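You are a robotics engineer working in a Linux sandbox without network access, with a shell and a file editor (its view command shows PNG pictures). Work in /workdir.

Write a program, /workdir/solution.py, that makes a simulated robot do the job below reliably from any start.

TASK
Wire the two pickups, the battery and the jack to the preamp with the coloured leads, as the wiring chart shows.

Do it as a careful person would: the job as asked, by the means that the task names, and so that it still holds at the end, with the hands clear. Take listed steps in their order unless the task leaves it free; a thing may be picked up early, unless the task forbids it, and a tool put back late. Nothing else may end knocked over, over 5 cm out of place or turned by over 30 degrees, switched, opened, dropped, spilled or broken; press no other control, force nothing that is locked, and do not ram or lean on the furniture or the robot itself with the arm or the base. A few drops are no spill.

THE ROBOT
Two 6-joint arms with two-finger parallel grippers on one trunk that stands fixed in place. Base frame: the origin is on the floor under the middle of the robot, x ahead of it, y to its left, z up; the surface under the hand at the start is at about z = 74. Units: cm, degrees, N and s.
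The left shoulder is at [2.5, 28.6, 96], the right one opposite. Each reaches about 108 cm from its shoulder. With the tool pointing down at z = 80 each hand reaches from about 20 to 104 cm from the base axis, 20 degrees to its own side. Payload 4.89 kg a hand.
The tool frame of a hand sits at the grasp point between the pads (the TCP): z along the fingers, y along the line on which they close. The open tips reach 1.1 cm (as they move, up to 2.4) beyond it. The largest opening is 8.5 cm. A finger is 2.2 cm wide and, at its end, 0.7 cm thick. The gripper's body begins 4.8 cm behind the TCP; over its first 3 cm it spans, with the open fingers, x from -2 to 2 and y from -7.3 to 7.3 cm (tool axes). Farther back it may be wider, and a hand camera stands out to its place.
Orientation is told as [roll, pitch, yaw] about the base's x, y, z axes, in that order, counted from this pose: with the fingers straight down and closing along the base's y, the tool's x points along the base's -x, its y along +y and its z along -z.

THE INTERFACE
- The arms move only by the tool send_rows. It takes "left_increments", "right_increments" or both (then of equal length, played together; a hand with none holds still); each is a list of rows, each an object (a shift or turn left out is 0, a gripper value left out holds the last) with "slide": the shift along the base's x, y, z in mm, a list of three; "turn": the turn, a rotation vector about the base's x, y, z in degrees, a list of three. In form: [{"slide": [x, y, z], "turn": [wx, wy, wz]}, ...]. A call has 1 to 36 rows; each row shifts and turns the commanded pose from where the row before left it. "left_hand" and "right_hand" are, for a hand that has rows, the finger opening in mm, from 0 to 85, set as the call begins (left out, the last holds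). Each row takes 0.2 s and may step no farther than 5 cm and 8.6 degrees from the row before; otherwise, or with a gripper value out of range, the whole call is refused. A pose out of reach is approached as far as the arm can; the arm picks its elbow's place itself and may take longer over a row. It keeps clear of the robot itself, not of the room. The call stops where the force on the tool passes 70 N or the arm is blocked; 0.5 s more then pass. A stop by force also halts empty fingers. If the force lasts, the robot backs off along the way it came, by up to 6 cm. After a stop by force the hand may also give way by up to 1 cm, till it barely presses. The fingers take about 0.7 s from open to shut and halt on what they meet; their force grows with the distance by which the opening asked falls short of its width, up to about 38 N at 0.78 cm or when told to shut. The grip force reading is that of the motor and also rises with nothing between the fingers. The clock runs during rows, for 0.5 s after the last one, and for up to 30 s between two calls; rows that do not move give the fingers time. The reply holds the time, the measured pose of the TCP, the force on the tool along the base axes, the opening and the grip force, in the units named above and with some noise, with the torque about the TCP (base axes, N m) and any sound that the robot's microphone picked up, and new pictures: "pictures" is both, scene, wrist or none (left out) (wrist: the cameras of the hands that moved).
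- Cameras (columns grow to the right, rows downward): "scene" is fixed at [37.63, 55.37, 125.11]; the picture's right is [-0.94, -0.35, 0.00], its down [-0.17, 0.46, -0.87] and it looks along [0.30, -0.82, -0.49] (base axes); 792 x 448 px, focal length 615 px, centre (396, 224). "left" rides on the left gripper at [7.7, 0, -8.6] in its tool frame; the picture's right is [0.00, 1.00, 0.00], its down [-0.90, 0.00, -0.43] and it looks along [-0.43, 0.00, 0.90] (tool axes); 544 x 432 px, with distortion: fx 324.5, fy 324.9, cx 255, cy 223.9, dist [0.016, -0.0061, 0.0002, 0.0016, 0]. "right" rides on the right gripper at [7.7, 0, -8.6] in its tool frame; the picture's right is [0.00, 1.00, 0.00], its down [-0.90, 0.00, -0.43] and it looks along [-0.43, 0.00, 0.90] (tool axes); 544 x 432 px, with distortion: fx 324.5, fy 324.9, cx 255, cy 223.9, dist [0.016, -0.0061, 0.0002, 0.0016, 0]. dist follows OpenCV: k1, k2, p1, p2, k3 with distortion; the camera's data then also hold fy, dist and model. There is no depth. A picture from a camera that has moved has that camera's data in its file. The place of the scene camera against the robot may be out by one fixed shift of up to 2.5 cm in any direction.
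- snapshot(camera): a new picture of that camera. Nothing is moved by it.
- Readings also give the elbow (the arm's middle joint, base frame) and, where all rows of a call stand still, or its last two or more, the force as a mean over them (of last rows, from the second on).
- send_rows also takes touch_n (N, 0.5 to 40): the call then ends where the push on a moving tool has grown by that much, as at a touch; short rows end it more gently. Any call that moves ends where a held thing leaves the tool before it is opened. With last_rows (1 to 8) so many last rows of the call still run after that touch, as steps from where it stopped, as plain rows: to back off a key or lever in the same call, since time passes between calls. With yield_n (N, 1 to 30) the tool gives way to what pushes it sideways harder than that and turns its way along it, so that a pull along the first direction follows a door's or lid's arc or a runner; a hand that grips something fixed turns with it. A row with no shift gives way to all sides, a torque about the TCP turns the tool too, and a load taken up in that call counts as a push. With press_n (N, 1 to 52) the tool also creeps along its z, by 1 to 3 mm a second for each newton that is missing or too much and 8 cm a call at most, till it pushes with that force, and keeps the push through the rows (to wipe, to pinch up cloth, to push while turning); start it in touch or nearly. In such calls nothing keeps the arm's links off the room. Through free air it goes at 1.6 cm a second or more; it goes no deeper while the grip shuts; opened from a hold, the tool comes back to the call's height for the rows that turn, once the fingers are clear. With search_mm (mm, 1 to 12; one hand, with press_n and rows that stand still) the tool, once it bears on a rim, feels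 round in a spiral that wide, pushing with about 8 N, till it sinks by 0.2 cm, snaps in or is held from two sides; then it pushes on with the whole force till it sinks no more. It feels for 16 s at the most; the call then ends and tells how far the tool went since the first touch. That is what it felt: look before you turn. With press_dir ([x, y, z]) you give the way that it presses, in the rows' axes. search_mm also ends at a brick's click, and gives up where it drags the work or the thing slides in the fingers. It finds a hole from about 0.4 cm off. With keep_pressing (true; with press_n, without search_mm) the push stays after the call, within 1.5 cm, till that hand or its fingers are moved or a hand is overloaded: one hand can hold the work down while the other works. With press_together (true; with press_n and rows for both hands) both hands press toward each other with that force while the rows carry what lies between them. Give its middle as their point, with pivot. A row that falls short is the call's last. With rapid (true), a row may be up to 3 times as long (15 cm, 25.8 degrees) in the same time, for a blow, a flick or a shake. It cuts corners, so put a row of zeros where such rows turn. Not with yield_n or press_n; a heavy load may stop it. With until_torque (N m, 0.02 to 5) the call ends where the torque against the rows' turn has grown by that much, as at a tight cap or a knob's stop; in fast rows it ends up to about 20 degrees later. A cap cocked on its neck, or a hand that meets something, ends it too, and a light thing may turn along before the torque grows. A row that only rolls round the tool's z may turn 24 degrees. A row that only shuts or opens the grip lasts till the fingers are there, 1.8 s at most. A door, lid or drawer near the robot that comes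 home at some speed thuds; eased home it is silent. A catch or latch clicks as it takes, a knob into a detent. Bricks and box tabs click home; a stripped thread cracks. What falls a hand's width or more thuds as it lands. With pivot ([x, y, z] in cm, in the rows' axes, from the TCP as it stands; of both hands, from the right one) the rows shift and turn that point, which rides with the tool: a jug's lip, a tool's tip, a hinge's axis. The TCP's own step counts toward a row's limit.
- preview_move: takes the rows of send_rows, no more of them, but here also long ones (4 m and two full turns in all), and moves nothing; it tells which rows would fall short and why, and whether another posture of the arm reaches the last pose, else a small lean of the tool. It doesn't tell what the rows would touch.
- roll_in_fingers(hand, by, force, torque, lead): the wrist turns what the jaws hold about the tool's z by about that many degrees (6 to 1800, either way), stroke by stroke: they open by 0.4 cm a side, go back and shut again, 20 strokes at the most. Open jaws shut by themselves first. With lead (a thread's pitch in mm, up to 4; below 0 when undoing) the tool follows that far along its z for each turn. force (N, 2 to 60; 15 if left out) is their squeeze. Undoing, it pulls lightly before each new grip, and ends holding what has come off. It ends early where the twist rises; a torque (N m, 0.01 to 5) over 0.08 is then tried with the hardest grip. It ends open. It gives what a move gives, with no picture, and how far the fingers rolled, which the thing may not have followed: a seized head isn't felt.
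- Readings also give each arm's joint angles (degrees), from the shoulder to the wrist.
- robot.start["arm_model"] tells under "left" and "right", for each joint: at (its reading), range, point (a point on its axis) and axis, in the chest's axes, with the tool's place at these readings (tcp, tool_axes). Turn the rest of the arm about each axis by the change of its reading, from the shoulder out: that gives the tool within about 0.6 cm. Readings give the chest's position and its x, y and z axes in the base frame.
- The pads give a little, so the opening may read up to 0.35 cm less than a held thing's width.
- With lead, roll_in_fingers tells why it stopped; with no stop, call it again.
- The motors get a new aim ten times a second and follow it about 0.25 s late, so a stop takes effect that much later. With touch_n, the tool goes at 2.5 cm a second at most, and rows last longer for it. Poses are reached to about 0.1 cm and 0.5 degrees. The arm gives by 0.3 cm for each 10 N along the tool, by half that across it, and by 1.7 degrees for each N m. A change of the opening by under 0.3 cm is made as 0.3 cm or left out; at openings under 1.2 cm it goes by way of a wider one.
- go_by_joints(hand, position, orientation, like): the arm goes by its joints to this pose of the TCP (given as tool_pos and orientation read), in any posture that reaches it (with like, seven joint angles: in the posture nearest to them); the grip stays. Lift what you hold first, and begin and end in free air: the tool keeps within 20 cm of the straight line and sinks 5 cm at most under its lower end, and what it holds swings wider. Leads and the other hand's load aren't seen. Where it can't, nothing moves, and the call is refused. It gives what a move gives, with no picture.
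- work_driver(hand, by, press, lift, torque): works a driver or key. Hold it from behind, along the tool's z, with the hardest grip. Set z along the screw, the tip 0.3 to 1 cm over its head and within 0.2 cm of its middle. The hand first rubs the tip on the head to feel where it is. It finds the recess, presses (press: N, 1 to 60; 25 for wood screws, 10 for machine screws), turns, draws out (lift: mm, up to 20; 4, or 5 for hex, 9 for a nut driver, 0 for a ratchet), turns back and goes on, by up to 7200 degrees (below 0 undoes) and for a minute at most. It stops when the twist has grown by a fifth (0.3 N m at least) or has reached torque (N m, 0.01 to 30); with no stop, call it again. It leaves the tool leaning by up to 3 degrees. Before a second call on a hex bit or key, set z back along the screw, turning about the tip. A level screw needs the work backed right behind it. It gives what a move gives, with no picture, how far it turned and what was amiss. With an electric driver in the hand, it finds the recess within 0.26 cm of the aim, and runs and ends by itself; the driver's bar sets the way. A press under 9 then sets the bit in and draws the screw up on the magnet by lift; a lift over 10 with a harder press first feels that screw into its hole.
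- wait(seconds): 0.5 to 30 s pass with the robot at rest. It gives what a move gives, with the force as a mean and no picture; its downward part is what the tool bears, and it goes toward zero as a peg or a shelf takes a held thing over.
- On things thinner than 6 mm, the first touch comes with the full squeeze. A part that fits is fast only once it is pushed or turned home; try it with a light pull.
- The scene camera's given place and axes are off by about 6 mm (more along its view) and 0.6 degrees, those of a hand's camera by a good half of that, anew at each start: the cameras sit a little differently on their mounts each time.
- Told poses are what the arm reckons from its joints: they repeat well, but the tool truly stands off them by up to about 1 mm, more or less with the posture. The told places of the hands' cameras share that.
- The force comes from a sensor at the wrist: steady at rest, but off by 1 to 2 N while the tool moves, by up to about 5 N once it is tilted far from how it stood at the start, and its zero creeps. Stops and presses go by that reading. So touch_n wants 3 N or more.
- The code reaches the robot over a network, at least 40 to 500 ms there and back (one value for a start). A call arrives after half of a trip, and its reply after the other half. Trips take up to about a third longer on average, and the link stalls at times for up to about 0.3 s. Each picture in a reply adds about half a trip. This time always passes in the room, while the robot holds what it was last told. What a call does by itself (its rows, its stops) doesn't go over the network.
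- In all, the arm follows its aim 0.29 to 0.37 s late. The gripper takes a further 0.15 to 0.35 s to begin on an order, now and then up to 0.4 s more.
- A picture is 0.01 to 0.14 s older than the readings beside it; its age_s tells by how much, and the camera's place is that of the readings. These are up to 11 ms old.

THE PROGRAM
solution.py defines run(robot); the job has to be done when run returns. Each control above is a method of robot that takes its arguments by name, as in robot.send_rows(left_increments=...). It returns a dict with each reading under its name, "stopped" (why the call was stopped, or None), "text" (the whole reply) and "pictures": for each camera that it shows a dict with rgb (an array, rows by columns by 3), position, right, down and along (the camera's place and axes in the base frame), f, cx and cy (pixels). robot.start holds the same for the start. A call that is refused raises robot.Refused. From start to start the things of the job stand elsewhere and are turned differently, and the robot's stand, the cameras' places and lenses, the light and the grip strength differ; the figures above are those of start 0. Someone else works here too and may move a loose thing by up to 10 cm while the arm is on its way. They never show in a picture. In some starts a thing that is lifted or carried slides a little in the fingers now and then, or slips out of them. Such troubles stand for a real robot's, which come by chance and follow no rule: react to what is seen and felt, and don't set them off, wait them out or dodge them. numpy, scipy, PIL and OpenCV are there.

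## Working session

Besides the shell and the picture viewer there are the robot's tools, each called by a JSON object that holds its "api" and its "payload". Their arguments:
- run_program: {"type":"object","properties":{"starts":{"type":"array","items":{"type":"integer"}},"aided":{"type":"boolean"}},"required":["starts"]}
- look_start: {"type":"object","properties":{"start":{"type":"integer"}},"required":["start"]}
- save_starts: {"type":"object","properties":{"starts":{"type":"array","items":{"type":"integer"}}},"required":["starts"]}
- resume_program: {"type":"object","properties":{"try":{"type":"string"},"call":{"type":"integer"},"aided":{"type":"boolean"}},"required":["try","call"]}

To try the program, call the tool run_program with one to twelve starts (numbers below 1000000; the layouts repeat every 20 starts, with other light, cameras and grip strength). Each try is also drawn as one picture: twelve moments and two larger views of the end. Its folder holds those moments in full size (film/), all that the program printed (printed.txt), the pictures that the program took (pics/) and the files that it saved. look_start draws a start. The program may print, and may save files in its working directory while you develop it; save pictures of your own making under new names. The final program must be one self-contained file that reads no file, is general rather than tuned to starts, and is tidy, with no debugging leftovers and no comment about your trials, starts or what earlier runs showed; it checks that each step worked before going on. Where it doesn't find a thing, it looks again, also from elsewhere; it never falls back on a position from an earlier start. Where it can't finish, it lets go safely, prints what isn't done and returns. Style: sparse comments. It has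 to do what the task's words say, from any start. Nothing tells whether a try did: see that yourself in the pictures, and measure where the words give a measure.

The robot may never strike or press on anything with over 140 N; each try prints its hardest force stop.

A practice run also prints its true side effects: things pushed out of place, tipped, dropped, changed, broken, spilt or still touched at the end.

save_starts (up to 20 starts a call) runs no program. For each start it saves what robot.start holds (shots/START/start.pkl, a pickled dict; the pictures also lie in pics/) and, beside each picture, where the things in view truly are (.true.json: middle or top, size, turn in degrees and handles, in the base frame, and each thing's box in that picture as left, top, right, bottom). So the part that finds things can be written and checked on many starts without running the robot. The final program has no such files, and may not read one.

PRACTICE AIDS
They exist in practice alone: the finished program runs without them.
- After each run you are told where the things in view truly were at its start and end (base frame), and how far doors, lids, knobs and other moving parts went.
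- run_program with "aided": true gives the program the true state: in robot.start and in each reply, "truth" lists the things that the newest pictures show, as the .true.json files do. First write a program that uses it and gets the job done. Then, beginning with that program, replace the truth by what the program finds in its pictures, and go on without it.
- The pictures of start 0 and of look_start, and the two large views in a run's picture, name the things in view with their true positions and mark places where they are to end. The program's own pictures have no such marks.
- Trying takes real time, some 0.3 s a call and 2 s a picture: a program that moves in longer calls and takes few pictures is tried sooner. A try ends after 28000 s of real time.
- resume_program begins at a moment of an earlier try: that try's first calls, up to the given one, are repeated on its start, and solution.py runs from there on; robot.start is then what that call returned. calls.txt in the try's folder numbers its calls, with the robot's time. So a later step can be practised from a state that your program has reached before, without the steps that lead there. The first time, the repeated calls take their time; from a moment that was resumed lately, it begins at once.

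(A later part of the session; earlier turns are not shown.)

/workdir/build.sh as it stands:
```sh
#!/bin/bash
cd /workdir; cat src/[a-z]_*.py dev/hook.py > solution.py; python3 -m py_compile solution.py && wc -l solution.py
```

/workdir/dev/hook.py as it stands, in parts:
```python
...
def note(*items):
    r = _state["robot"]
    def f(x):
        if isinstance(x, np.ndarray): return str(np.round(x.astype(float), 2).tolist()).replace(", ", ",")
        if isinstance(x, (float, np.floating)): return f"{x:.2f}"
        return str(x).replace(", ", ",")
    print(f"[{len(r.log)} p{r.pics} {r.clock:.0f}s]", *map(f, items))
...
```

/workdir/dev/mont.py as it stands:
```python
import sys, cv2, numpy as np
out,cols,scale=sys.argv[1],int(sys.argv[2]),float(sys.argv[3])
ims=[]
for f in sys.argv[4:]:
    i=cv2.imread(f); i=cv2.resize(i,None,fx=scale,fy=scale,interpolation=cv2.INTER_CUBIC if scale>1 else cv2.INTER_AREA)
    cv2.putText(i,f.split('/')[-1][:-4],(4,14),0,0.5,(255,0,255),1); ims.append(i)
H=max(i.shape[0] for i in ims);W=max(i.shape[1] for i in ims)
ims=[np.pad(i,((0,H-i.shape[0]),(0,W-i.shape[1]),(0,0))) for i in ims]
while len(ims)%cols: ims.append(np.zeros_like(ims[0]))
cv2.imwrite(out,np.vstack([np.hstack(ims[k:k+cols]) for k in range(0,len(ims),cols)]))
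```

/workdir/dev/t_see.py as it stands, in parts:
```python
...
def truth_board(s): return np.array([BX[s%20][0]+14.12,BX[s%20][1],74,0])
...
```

{"api": "run_program", "payload": {"starts": [3,4,9,10], "aided": true}}

```text
start 3: the program ran to its end; ended at 632 s after 199 calls; force stops 2, the hardest at 100 N; side effects: none; picture: runs/010_start3/film.png
truly, at the start (base frame, cm): green lead middle [58.9, -13.8, 74.2]; green plug middle [69.6, -10.6, 74.5], turned -86.0 degrees; green plug middle [70.0, -15.4, 74.5], turned -86.0 degrees; red lead middle [63.5, 2.7, 74.2]; red plug middle [74.5, 0.6, 74.5], turned -113.0 degrees; red plug middle [72.6, -3.8, 74.5], turned -113.0 degrees; yellow lead middle [57.1, 20.5, 74.2]; yellow plug middle [68.3, 20.5, 74.5], turned -102.0 degrees; yellow plug middle [67.3, 15.8, 74.5], turned -102.0 degrees; blue lead middle [57.8, 10.6, 74.2]; blue plug middle [69.0, 10.9, 74.5], turned -100.0 degrees; blue plug middle [68.1, 6.2, 74.5], turned -103.0 degrees; knurled ring nut middle [67.4, 38.5, 75.8], turned 90.0 degrees; knurled ring nut middle [71.8, 38.5, 75.8], turned 90.0 degrees; knurled ring nut middle [76.2, 38.5, 75.8], turned 90.0 degrees; brass washer middle [67.4, 44.1, 75.7], turned 90.0 degrees
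truly, at the end (base frame, cm): green lead middle [74.8, 8.5, 76.6]; green plug middle [80.4, 10.1, 77.3], turned -90.0 degrees; green plug middle [80.4, 18.5, 77.3], turned -90.0 degrees; red lead middle [70.7, 4.8, 75.2]; red plug middle [80.4, 6.7, 77.3], turned -90.0 degrees; red plug middle [78.3, 11.7, 77.8], turned -42.0 degrees; yellow lead middle [63.6, 7.6, 74.4]; yellow plug middle [69.5, 19.2, 74.5], turned -36.0 degrees; yellow plug middle [76.0, 5.1, 74.6], turned -89.0 degrees; blue lead middle [71.7, -2.2, 76.8]; blue plug middle [80.4, -8.5, 77.3], turned -90.0 degrees; blue plug middle [80.4, -0.1, 77.3], turned -90.0 degrees; brass washer middle [67.4, 44.1, 75.7], turned 90.0 degrees; knurled ring nut middle [67.4, 38.5, 75.8], turned 90.0 degrees; brass base plate middle [63.3, -61.5, 76.6], turned -90.0 degrees; brass washer middle [71.8, 44.1, 75.7], turned 90.0 degrees
2,0.5,48.5,0.86],[-9.8,-1.0,0.5,-0.3,0.84]]
[143 p100 455s] plan preamp OUT right True
[144 p101 458s] plug yellow [71.79,3.93,74.55,0.0] 0.86
[145 p102 460s] plug yellow [71.83,3.93,74.55,1.25] 0.87
[148 p104 471s] gripped True 0.95
[150 p106 480s] carried True 0.95 [0.07,-0.74,0.12]
[150 p106 480s] socket preamp OUT True [0.0,-0.03,0.05]
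[152 p107 484s] pushed False 0.26 False [-1.6,-0.4,-0.5]
[153 p108 502s] searched False 0.28
[155 p109 509s] carried True 0.95 [-0.2,-0.27,0.15]
[159 p111 519s] loose yellow [[-11.9,14.9,0.5,49.7,0.9],[-9.4,-1.7,0.5,-6.5,0.84]]
[159 p111 519s] plan preamp OUT right True
[160 p112 522s] plug yellow [72.24,3.25,74.55,-5.0] 0.89
[161 p113 524s] plug yellow [72.28,3.14,74.55,-8.75] 0.89
[164 p115 530s] gripped True 0.95
[165 p116 532s]    * stopped in row 5 (right hand): the held thing left the tool; the commanded pose is now the measured one
[166 p117 535s] loose yellow [[-11.9,14.8,0.5,44.7,0.86],[-8.9,-1.2,0.5,-10.3,0.81]]
[166 p117 535s] plan preamp OUT right True
[167 p118 538s] plug yellow [72.61,3.78,74.55,-8.75] 0.87
[168 p119 540s] plug yellow [72.65,3.71,74.55,-10.0] 0.88
[171 p121 547s]    * stopped in row 4 (right hand): the held thing left the tool; the commanded pose is now the measured one
[171 p121 547s] gripped False 1.04
[173 p123 551s] carried False 1.01 [0.3,-1.6,0.2]
[173 p123 551s] socket preamp OUT True [-0.0,0.04,-0.02]
[175 p124 557s] pushed False 1.58 False [-3.4,-1.7,0.1]
[176 p125 566s]    * stopped in row 10 (right hand): it sank and bears again,or is held from two sides; the commanded pose is now the measured one
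[176 p125 566s] searched False 1.56
[178 p126 573s] carried True 0.92 [0.07,-0.93,0.07]
[182 p128 583s] loose yellow [[-12.0,14.3,0.5,47.2,0.9],[-9.8,-1.7,0.5,-5.3,0.87]]
[182 p128 583s] plan preamp OUT right True
[183 p129 586s] plug yellow [71.72,3.33,74.55,-3.75] 0.94
[184 p130 588s] plug yellow [71.83,3.21,74.55,-6.25] 0.95
[187 p132 593s]    * stopped in row 3 (right hand): the held thing left the tool; the commanded pose is now the measured one
[187 p132 593s] gripped False 1.09
[189 p134 602s] carried True 1.04 [-0.07,-0.4,0.44]
[189 p134 602s] socket preamp OUT True [0.0,-0.01,0.02]
[191 p135 606s] pushed False 0.52 False [-1.3,-2.4,4.4]
[192 p136 611s]    * stopped in row 10 (right hand): it sank and bears again,or is held from two sides; the commanded pose is now the measured one
[192 p136 611s] searched False 1.87
[194 p137 618s] carried True 0.25 [-0.11,-0.4,-0.38]
seated 5

start 4: the program ran to its end; ended at 420 s after 188 calls; force stops 6, the hardest at 121 N; side effects: none; picture: runs/010_start4/film.png
truly, at the start (base frame, cm): green lead middle [58.6, -9.3, 74.2]; green plug middle [69.8, -10.1, 74.5], turned -106.0 degrees; green plug middle [68.5, -14.7, 74.5], turned -106.0 degrees; red lead middle [60.8, 1.9, 74.2]; red plug middle [71.8, 3.9, 74.5], turned -92.0 degrees; red plug middle [71.6, -0.9, 74.5], turned -92.0 degrees; yellow lead middle [64.3, 19.7, 74.2]; yellow plug middle [75.2, 22.2, 74.5], turned -89.0 degrees; yellow plug middle [75.3, 17.4, 74.5], turned -89.0 degrees; blue lead middle [60.3, 10.8, 74.2]; blue plug middle [71.2, 13.4, 74.5], turned -89.0 degrees; blue plug middle [71.3, 8.6, 74.5], turned -89.0 degrees; knurled ring nut middle [67.4, 38.5, 75.8], turned 90.0 degrees; brass washer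 middle [67.4, 44.1, 75.7], turned 90.0 degrees; knurled ring nut middle [71.8, 38.5, 75.8], turned 90.0 degrees; brass washer middle [71.8, 44.1, 75.7], turned 90.0 degrees
truly, at the end (base frame, cm): green lead middle [72.6, 16.9, 77.5]; green plug middle [80.4, 10.1, 77.3], turned -88.0 degrees; green plug middle [80.4, 18.5, 77.3], turned -90.0 degrees; red lead middle [68.7, 5.0, 74.9]; red plug middle [80.4, 6.7, 77.3], turned -89.0 degrees; red plug middle [78.5, 2.3, 74.5], turned -88.0 degrees; yellow lead middle [66.1, 13.7, 74.2]; yellow plug middle [75.3, 22.2, 74.5], turned -63.0 degrees; yellow plug middle [77.6, 9.3, 74.5], turned -96.0 degrees; blue lead middle [70.5, -3.9, 75.8]; blue plug middle [80.4, -8.5, 77.3], turned -90.0 degrees; blue plug middle [80.2, -0.2, 77.3], turned -89.0 degrees; knurled ring nut middle [67.4, 38.5, 75.8], turned 90.0 degrees; brass base plate middle [63.3, -61.5, 76.6], turned -90.0 degrees; knurled ring nut middle [71.8, 38.5, 75.8], turned 90.0 degrees; alnico bar middle [70.8, -61.5, 75.8], turned -90.0 degrees
ings are from after the stop); the commanded pose is now the me
[135 p91 305s] carried False 0.17 [-2.9,6.7,-1.4]
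[139 p93 312s]    * stopped in row 2 (left hand): the force on the tool passed its limit at 104 N (the readings are from after the stop); the commanded pose is now the me
[139 p93 312s] loose yellow [[-6.4,17.1,0.5,27.6,0.98],[-4.0,5.9,0.5,3.8,0.89]]
[139 p93 312s] plan preamp OUT left True
[140 p94 314s] plug yellow [77.7,11.14,74.48,7.5] 0.73
[141 p95 315s] plug yellow [77.59,11.14,74.48,6.25] 0.72
[144 p97 319s] gripped False 2.06
[147 p98 323s]    * stopped in row 2 (left hand): the force on the tool passed its limit at 91 N (the readings are from after the stop); the commanded pose is now the mea
[147 p98 323s] loose yellow [[-6.1,17.3,0.5,28.8,0.95],[-3.7,5.8,0.5,8.8,0.69]]
[147 p98 323s] plan preamp OUT left True
[148 p99 325s] plug yellow [77.4,11.14,74.48,-181.25] 0.61
[149 p100 331s] plug yellow [77.67,11.25,74.48,6.25] 0.89
[152 p102 340s] gripped False 0.00
[155 p103 346s] loose yellow [[-3.7,6.1,0.5,2.6,0.9],[-5.9,17.0,0.5,37.6,0.45]]
[155 p103 346s] plan preamp OUT left True
[156 p104 349s] plug yellow [77.78,11.25,74.48,0.0] 0.98
[157 p105 350s] plug yellow [77.78,11.25,74.48,1.25] 0.99
[160 p107 354s] gripped False 0.66
[163 p108 360s] loose yellow [[-3.5,6.1,0.5,1.3,0.76]]
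[163 p108 360s] plan preamp OUT left True
[164 p109 363s] plug yellow [77.78,11.29,74.48,-1.25] 0.92
[165 p110 364s] plug yellow [77.78,11.29,74.48,-1.25] 0.87
[168 p112 368s] gripped False 0.88
[170 p114 371s] carried False 0.59 [-1.8,-3.4,0.4]
[170 p114 371s] socket preamp OUT False [0.0,0.0,0.0]
[171 p115 374s] loose yellow [[-6.0,17.0,0.5,32.6,0.9],[-4.2,5.0,0.5,-1.2,0.63]]
[171 p115 374s] plan preamp OUT left True
[172 p116 376s] plug yellow [77.14,10.16,74.48,-1.25] 0.69
[173 p117 378s] plug yellow [77.18,10.16,74.48,-1.25] 0.69
[176 p119 382s] gripped True 1.01
[178 p121 385s] carried False 1.01 [0.3,-2.0,-2.0]
[178 p121 385s] socket preamp OUT False [0.0,0.0,0.0]
[179 p121 387s]    * stopped in row 3 (left hand): the force on the tool passed its limit at 82 N (the readings are from after the stop); the commanded pose is now the mea
[180 p121 389s] pushed False -1.67 False [-4.0,8.5,-0.8]
[181 p122 406s] searched False -1.69
[182 p122 409s]    * stopped in row 2 (left hand): the force on the tool passed its limit at 89 N (the readings are from after the stop); the commanded pose is now the mea
[183 p123 410s] carried False 1.01 [0.2,6.9,-3.0]
seated 5

start 9: the program ran to its end; ended at 464 s after 172 calls; force stops 2, the hardest at 114 N; side effects: none; picture: runs/010_start9/film.png
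truly, at the start (base frame, cm): green lead middle [55.2, -20.4, 74.2]; green plug middle [65.4, -15.9, 74.5], turned -79.0 degrees; green plug middle [66.4, -20.6, 74.5], turned -79.0 degrees; red lead middle [55.1, -4.8, 74.2]; red plug middle [63.7, 2.3, 74.5], turned -63.0 degrees; red plug middle [65.9, -1.9, 74.5], turned -63.0 degrees; yellow lead middle [49.1, 21.3, 74.2]; yellow plug middle [58.8, 26.8, 74.5], turned -73.0 degrees; yellow plug middle [60.2, 22.2, 74.5], turned -73.0 degrees; blue lead middle [53.8, 12.6, 74.2]; blue plug middle [65.0, 13.9, 74.5], turned -95.0 degrees; blue plug middle [64.5, 9.2, 74.5], turned -95.0 degrees; knurled ring nut middle [57.4, 38.5, 75.8], turned 90.0 degrees; knurled ring nut middle [61.8, 38.5, 75.8], turned 90.0 degrees; brass washer middle [57.4, 44.1, 75.7], turned 90.0 degrees; brass washer middle [61.8, 44.1, 75.7], turned 90.0 degrees
truly, at the end (base frame, cm): green lead middle [60.5, 14.0, 75.6]; green plug middle [70.4, 10.1, 77.3], turned -89.0 degrees; green plug middle [70.4, 18.5, 77.3], turned -90.0 degrees; red lead middle [61.3, 9.4, 75.9]; red plug middle [70.4, 6.7, 77.3], turned -90.0 degrees; red plug middle [63.7, 21.4, 74.5], turned -60.0 degrees; yellow lead middle [62.2, -6.7, 76.7]; yellow plug middle [70.4, -17.2, 77.3], turned -90.0 degrees; yellow plug middle [70.4, 3.3, 77.3], turned -90.0 degrees; blue lead middle [63.5, 0.2, 77.1]; blue plug middle [70.4, -8.5, 77.3], turned -91.0 degrees; blue plug middle [70.4, -0.1, 77.3], turned -90.0 degrees; knurled ring nut middle [57.4, 38.5, 75.8], turned 90.0 degrees; knurled ring nut middle [61.8, 38.5, 75.8], turned 90.0 degrees; brass base plate middle [53.3, -61.5, 76.6], turned -90.0 degrees; knurled ring nut middle [66.2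, 38.5, 75.8], turned 90.0 degrees
the commanded pose is now the me
[101 p71 254s] carried False 0.21 [-0.5,-14.0,-2.5]
[105 p73 262s] loose red [[-4.5,-9.0,0.5,-25.3,0.8]]
[105 p73 262s] plan battery left True
[106 p74 264s] plug red [67.11,-4.03,74.47,-23.75] 0.91
[107 p75 266s] plug red [67.11,-4.03,74.47,-26.25] 0.92
[110 p77 271s] gripped True 1.01
[112 p79 280s] carried False 1.01 [0.7,-3.8,-0.7]
[112 p79 280s] socket battery False [0.0,0.0,0.0]
[113 p79 282s]    * heard: thud stopped in row 4 (left hand): the held thing left the tool; the commanded pose is now the measured one
[114 p80 288s] pushed False 1.96 False [-22.35,-8.26,6.07]
[115 p81 306s] searched False 1.94
[117 p82 312s] carried True 0.00 [0.54,-0.01,0.23]
[121 p84 321s] loose red [[-4.2,8.5,0.5,53.4,0.45]]
[121 p84 321s] plan battery left True
[122 p85 324s] plug red [67.38,13.6,74.47,50.0] 0.62
[123 p86 325s] plug red [67.49,13.75,74.47,52.5] 0.58
[126 p88 330s] gripped True 0.97
[128 p90 341s] carried True 0.97 [0.58,-0.03,0.14]
[128 p90 341s] socket battery True [-0.0,0.0,0.11]
[130 p91 346s] pushed False 1.20 False [-2.3,0.3,0.1]
[131 p92 352s]    * stopped in row 10 (left hand): it sank and bears again,or is held from two sides; the commanded pose is now the measured one
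[131 p92 352s] searched False 1.83
[133 p93 359s] carried True 0.97 [0.39,-0.47,0.21]
[137 p95 368s]    * heard: thud
[137 p95 368s] loose red [[-8.1,16.6,0.5,32.2,0.81]]
[137 p95 368s] plan battery left True
[138 p96 371s] plug red [63.52,21.56,74.47,33.75] 0.97
[139 p97 372s] plug red [63.52,21.56,74.47,33.75] 0.97
[142 p99 377s] gripped False 0.00
[145 p100 383s] loose yellow [[-11.3,16.6,0.5,17.2,0.92],[-13.0,21.0,0.5,18.4,0.91]]
[145 p100 383s] plan preamp OUT left True
[146 p101 385s] plug yellow [60.33,21.58,74.47,16.25] 0.99
[147 p102 387s] plug yellow [60.33,21.62,74.47,16.25] 0.99
[150 p104 392s] gripped True 1.01
[152 p106 404s] carried True 1.01 [0.15,0.38,0.2]
[152 p106 404s] socket preamp OUT True [-0.0,0.01,-0.05]
[154 p107 410s]    * heard: snap
[154 p107 410s] pushed False 1.82 True [-1.4,1.5,0.4]
[158 p109 417s] loose yellow [[-12.6,20.7,0.5,65.9,0.95]]
[158 p109 417s] plan jack left True
[159 p110 420s] plug yellow [59.08,25.67,74.47,65.0] 0.99
[160 p111 422s] plug yellow [59.08,25.7,74.47,66.25] 0.99
[163 p113 427s] gripped True 0.97
[165 p115 448s] carried True 0.97 [0.65,0.42,0.61]
[165 p115 448s] socket jack True [-0.0,0.02,-0.14]
[167 p116 453s]    * heard: snap
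[167 p116 453s] pushed False 1.73 True [-1.0,0.4,0.8]
seated 7

start 10: the program ran to its end; ended at 581 s after 202 calls; force stops 3, the hardest at 92 N; side effects: none; picture: runs/010_start10/film.png
truly, at the start (base frame, cm): green lead middle [68.3, -19.8, 74.2]; green plug middle [79.0, -16.4, 74.5], turned -84.0 degrees; green plug middle [79.5, -21.1, 74.5], turned -84.0 degrees; red lead middle [66.8, -10.9, 74.2]; red plug middle [76.0, -4.5, 74.5], turned -67.0 degrees; red plug middle [77.8, -8.9, 74.5], turned -67.0 degrees; yellow lead middle [69.5, 21.1, 74.2]; yellow plug middle [80.1, 24.6, 74.5], turned -84.0 degrees; yellow plug middle [80.6, 19.8, 74.5], turned -84.0 degrees; blue lead middle [70.6, 4.3, 74.2]; blue plug middle [80.5, 9.5, 74.5], turned -75.0 degrees; blue plug middle [81.8, 4.8, 74.5], turned -75.0 degrees; knurled ring nut middle [72.4, 33.5, 75.8], turned 90.0 degrees; knurled ring nut middle [76.8, 33.5, 75.8], turned 90.0 degrees; brass washer middle [72.4, 39.1, 75.7], turned 90.0 degrees; knurled ring nut middle [81.2, 33.5, 75.8], turned 90.0 degrees
truly, at the end (base frame, cm): green lead middle [75.5, 9.2, 75.7]; green plug middle [85.4, 5.1, 77.3], turned -90.0 degrees; green plug middle [85.4, 13.5, 77.3], turned -89.0 degrees; red lead middle [79.8, 9.3, 77.7]; red plug middle [85.4, 1.7, 77.3], turned -90.0 degrees; red plug middle [85.4, 22.5, 77.3], turned -91.0 degrees; yellow lead middle [69.8, 21.1, 74.2]; yellow plug middle [80.1, 24.6, 74.5], turned -87.0 degrees; yellow plug middle [81.2, 18.9, 74.5], turned -91.0 degrees; blue lead middle [80.3, -4.1, 79.3]; blue plug middle [85.4, -13.5, 77.3], turned -91.0 degrees; blue plug middle [85.4, -5.1, 77.3], turned -90.0 degrees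; knurled ring nut middle [72.4, 33.5, 75.8], turned 90.0 degrees; brass base plate middle [68.3, -66.5, 76.6], turned -90.0 degrees; knurled ring nut middle [76.8, 33.5, 75.8], turned 90.0 degrees
133 p92 407s]    * stopped in row 10 (left hand): it sank and bears again,or is held from two sides; the commanded pose is now the measured one
[133 p92 407s] searched False 1.89
[135 p93 414s] carried True 0.97 [0.08,-0.71,0.32]
[139 p95 424s]    * heard: thud
[139 p95 424s] loose red [[-9.6,17.0,0.5,60.3,0.85]]
[139 p95 424s] plan battery left True
[140 p96 428s] plug red [76.93,17.1,74.58,58.75] 0.94
[141 p97 429s] plug red [76.93,17.14,74.58,57.5] 0.95
[144 p99 435s] gripped True 0.97
[146 p101 445s] carried True 0.97 [-0.6,-0.96,0.03]
[146 p101 445s] socket battery True [0.0,0.04,-0.08]
[148 p102 449s] pushed False 0.11 False [-2.5,-1.2,0.1]
[149 p103 458s]    * heard: snap stopped in row 10 (left hand): it sank and bears again,or is held from two sides; the commanded pose is now the measured one
[149 p103 458s] searched True 1.77
[153 p105 467s] loose yellow [[-6.2,24.4,0.5,4.0,0.93],[-5.3,18.7,0.5,0.3,0.55]]
[153 p105 467s] plan preamp OUT left True
[154 p106 470s] plug yellow [80.98,18.77,74.58,0.0] 0.86
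[155 p107 472s] plug yellow [81.05,18.77,74.58,0.0] 1.00
[158 p109 477s] gripped False 0.00
[161 p110 483s] loose yellow [[-6.2,24.5,0.5,5.3,0.91],[-5.2,18.7,0.5,0.3,0.58]]
[161 p110 483s] plan preamp OUT left True
[162 p111 486s] plug yellow [81.24,18.8,74.58,-1.25] 0.71
[163 p112 488s] plug yellow [81.2,18.84,74.58,-1.25] 0.70
[166 p114 494s] gripped False 0.00
[169 p115 501s] loose yellow [[-6.2,24.5,0.5,5.3,0.91],[-5.2,18.7,0.5,0.3,0.58]]
[169 p115 501s] plan preamp OUT left True
[170 p116 504s] plug yellow [81.28,18.88,74.58,0.0] 0.69
[171 p117 506s] plug yellow [81.28,18.84,74.58,-1.25] 0.71
[174 p119 511s] gripped False 0.00
[177 p120 517s] loose yellow [[-6.2,24.4,0.5,4.0,0.92],[-5.2,18.7,0.5,1.5,0.58]]
[177 p120 517s] plan preamp OUT left True
[178 p121 521s] plug yellow [81.24,18.84,74.58,0.0] 0.72
[179 p122 522s] plug yellow [81.2,18.88,74.58,1.25] 0.70
[182 p124 528s] gripped False 0.00
[185 p125 534s] loose yellow [[-6.2,24.5,0.5,5.3,0.91],[-5.1,18.7,0.5,0.3,0.57]]
[185 p125 534s] plan preamp OUT left True
[186 p126 537s] plug yellow [81.24,18.92,74.58,1.25] 0.73
[187 p127 539s] plug yellow [81.24,18.88,74.58,-2.5] 0.69
[190 p129 544s] gripped False 0.08
[193 p130 551s] loose yellow [[-6.2,24.5,0.5,5.3,0.93],[-5.0,18.8,0.5,-1.0,0.56]]
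[193 p130 551s] plan preamp OUT left True
[194 p131 554s] plug yellow [80.9,18.96,74.58,-182.5] 0.49
[195 p132 560s] plug yellow [81.24,18.81,74.58,-3.75] 0.72
[198 p134 570s] gripped False 0.48
seated 6
```

```bash
cd /workdir; cut -c1-170 runs/008_start4/printed.txt
```

```text
cut: runs/008_start4/printed.txt: No such file or directory
```

```bash
cd /workdir
cut -c1-150 runs/010_start4/printed.txt | head -82
```

```text
[2 p1 4s] board [81.62,4.75,74.0,0.0] 0.74
[3 p2 6s] calib right 6 [81.63,4.88,73.97,0.19] [-0.0,0.02,-0.02,-0.01,0.1,0.15]
[4 p3 8s] calib right 4 [81.41,5.03,73.93,0.12] [0.1,-0.11,-0.14,0.06,0.19,0.19]
[5 p4 11s] calib right 5 [81.41,5.05,73.93,0.17] [0.09,-0.09,-0.14,0.12,0.23,0.18]
[6 p5 14s] calib right 2 [81.41,5.04,73.9,0.12] [0.1,-0.09,-0.12,0.16,0.2,0.2]
[7 p6 16s] calib right 2 [81.4,5.04,73.96,0.22] [0.1,-0.06,-0.16,0.12,0.22,0.13]
[11 p8 26s] calib left 5 [81.41,5.04,73.97,0.18] [-0.08,-0.25,-0.21,0.1,-0.06,-0.06]
[12 p9 28s] calib left 5 [81.42,5.03,73.96,-0.01] [-0.02,-0.31,-0.23,-0.06,-0.15,-0.03]
[13 p10 31s] calib left 5 [81.44,5.06,73.95,-0.1] [-0.02,-0.24,-0.22,0.06,-0.11,0.15]
[14 p11 34s] calib left 2 [81.44,5.06,73.97,-0.09] [-0.03,-0.24,-0.23,0.05,-0.09,0.13]
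[15 p12 36s] calib left 2 [81.44,5.06,73.98,-0.1] [-0.03,-0.23,-0.24,0.04,-0.08,0.14]
[16 p13 38s] loose blue [[-10.2,3.4,0.5,0.1,0.81],[-10.3,8.2,0.5,1.3,0.81]]
[16 p13 38s] plan preamp BRIDGE left True
[17 p14 40s] plug blue [71.27,8.67,74.48,-1.25] 0.87
[18 p15 42s] plug blue [71.27,8.71,74.48,-1.25] 0.88
[21 p17 47s] gripped True 1.01
[23 p19 56s] carried True 0.94 [-0.87,-0.44,0.06]
[23 p19 56s] socket preamp BRIDGE True [0.0,0.01,0.01]
[25 p20 61s]    * heard: snap
[25 p20 61s] pushed False 1.47 True [-2.0,-0.3,0.1]
[29 p22 68s] loose blue [[-9.5,8.5,0.5,40.1,0.8]]
[29 p22 68s] plan bridge pickup right True
[31 p23 76s] plug blue [71.99,13.7,74.48,41.25] 0.86
[32 p24 77s] plug blue [71.87,13.73,74.48,38.75] 0.85
[35 p26 82s] gripped True 0.94
[37 p28 96s] carried True 0.94 [0.4,-0.65,0.84]
[37 p28 96s] socket bridge pickup True [-0.0,-0.02,-0.01]
[39 p29 100s]    * heard: snap
[39 p29 100s] pushed False 1.49 True [-0.5,-1.5,2.5]
[43 p31 107s] loose green [[-13.0,-19.6,0.5,-17.4,0.9],[-11.7,-15.0,0.5,-16.2,0.88]]
[43 p31 107s] plan preamp NECK left True
[45 p32 115s] plug green [69.78,-10.0,74.48,-16.25] 0.98
[46 p33 116s] plug green [69.78,-10.0,74.48,-16.25] 0.98
[49 p35 121s] gripped True 1.01
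[51 p37 134s] carried True 1.01 [-0.43,-0.75,-0.52]
[51 p37 134s] socket preamp NECK True [0.0,0.01,-0.02]
[53 p38 139s]    * heard: snap
[53 p38 139s] pushed False 1.55 True [-3.1,-2.0,-0.7]
[57 p40 147s] loose green [[-12.6,-19.5,0.5,-66.2,0.88]]
[57 p40 147s] plan neck pickup left True
[58 p41 150s] plug green [68.87,-14.24,74.48,-65.0] 0.97
[59 p42 151s] plug green [68.87,-14.24,74.48,-65.0] 0.99
[62 p44 156s] gripped True 1.01
[64 p46 173s] carried True 1.01 [-0.66,-0.74,0.27]
[64 p46 173s] socket neck pickup True [-0.0,-0.01,-0.01]
[66 p47 178s]    * heard: snap
[66 p47 178s] pushed False 1.46 True [-0.5,-0.4,0.0]
[70 p49 185s] loose red [[-9.9,-6.1,0.5,-3.7,0.85],[-9.7,-1.3,0.5,-2.4,0.83]]
[70 p49 185s] plan preamp 9 V left True
[71 p50 187s] plug red [71.75,3.87,74.48,-3.75] 0.91
[72 p51 189s] plug red [71.78,3.91,74.48,-1.25] 0.94
[75 p53 194s] gripped True 1.01
[77 p55 202s] carried True 1.01 [-0.54,-0.62,0.06]
[77 p55 202s] socket preamp 9 V True [0.0,0.0,-0.02]
[79 p56 207s]    * heard: snap
[79 p56 207s] pushed False 1.45 True [-3.8,-2.3,1.5]
[83 p58 213s] loose red [[-9.0,-6.8,0.5,-28.7,0.52]]
[83 p58 213s] plan battery left True
[84 p59 216s] plug red [72.48,-1.64,74.48,-28.75] 0.69
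[85 p60 217s] plug red [72.45,-1.64,74.48,-28.75] 0.77
[88 p62 221s] gripped False 0.24
[91 p63 226s] loose red [[-3.2,-2.8,0.5,-14.9,0.76]]
[91 p63 226s] plan battery left True
[92 p64 228s] plug red [78.21,2.44,74.48,-15.0] 0.94
[93 p65 230s] plug red [78.21,2.47,74.48,-13.75] 0.96
[96 p67 234s] gripped False 0.00
[99 p68 239s] loose red [[-3.2,-2.8,0.5,-14.9,0.72]]
[99 p68 239s] plan battery left True
[100 p69 242s] plug red [78.21,2.44,74.48,-13.75] 0.93
[101 p70 243s] plug red [78.21,2.44,74.48,-15.0] 0.95
[104 p72 247s] gripped False 0.00
[107 p73 253s] loose red [[-3.2,-2.8,0.5,-14.9,0.7]]
[107 p73 253s] plan battery left True
[108 p74 255s] plug red [78.21,2.44,74.48,-15.0] 0.96
[109 p75 256s] plug red [78.21,2.47,74.48,-15.0] 0.98
[112 p77 261s] gripped False 0.00
[115 p78 266s] loose red [[-3.2,-2.8,0.5,-13.7,0.71]]
[115 p78 266s] plan battery left True
[116 p79 269s] plug red [78.21,2.44,74.48,-15.0] 0.95
[117 p80 270s] plug red [78.21,2.47,74.48,-13.75] 0.96
[120 p82 274s] gripped False 0.00
[123 p83 279s] loose yellow [[-6.2,17.0,0.5,2.6,0.88],[-6.0,12.2,0.5,10.1,0.62]]
```

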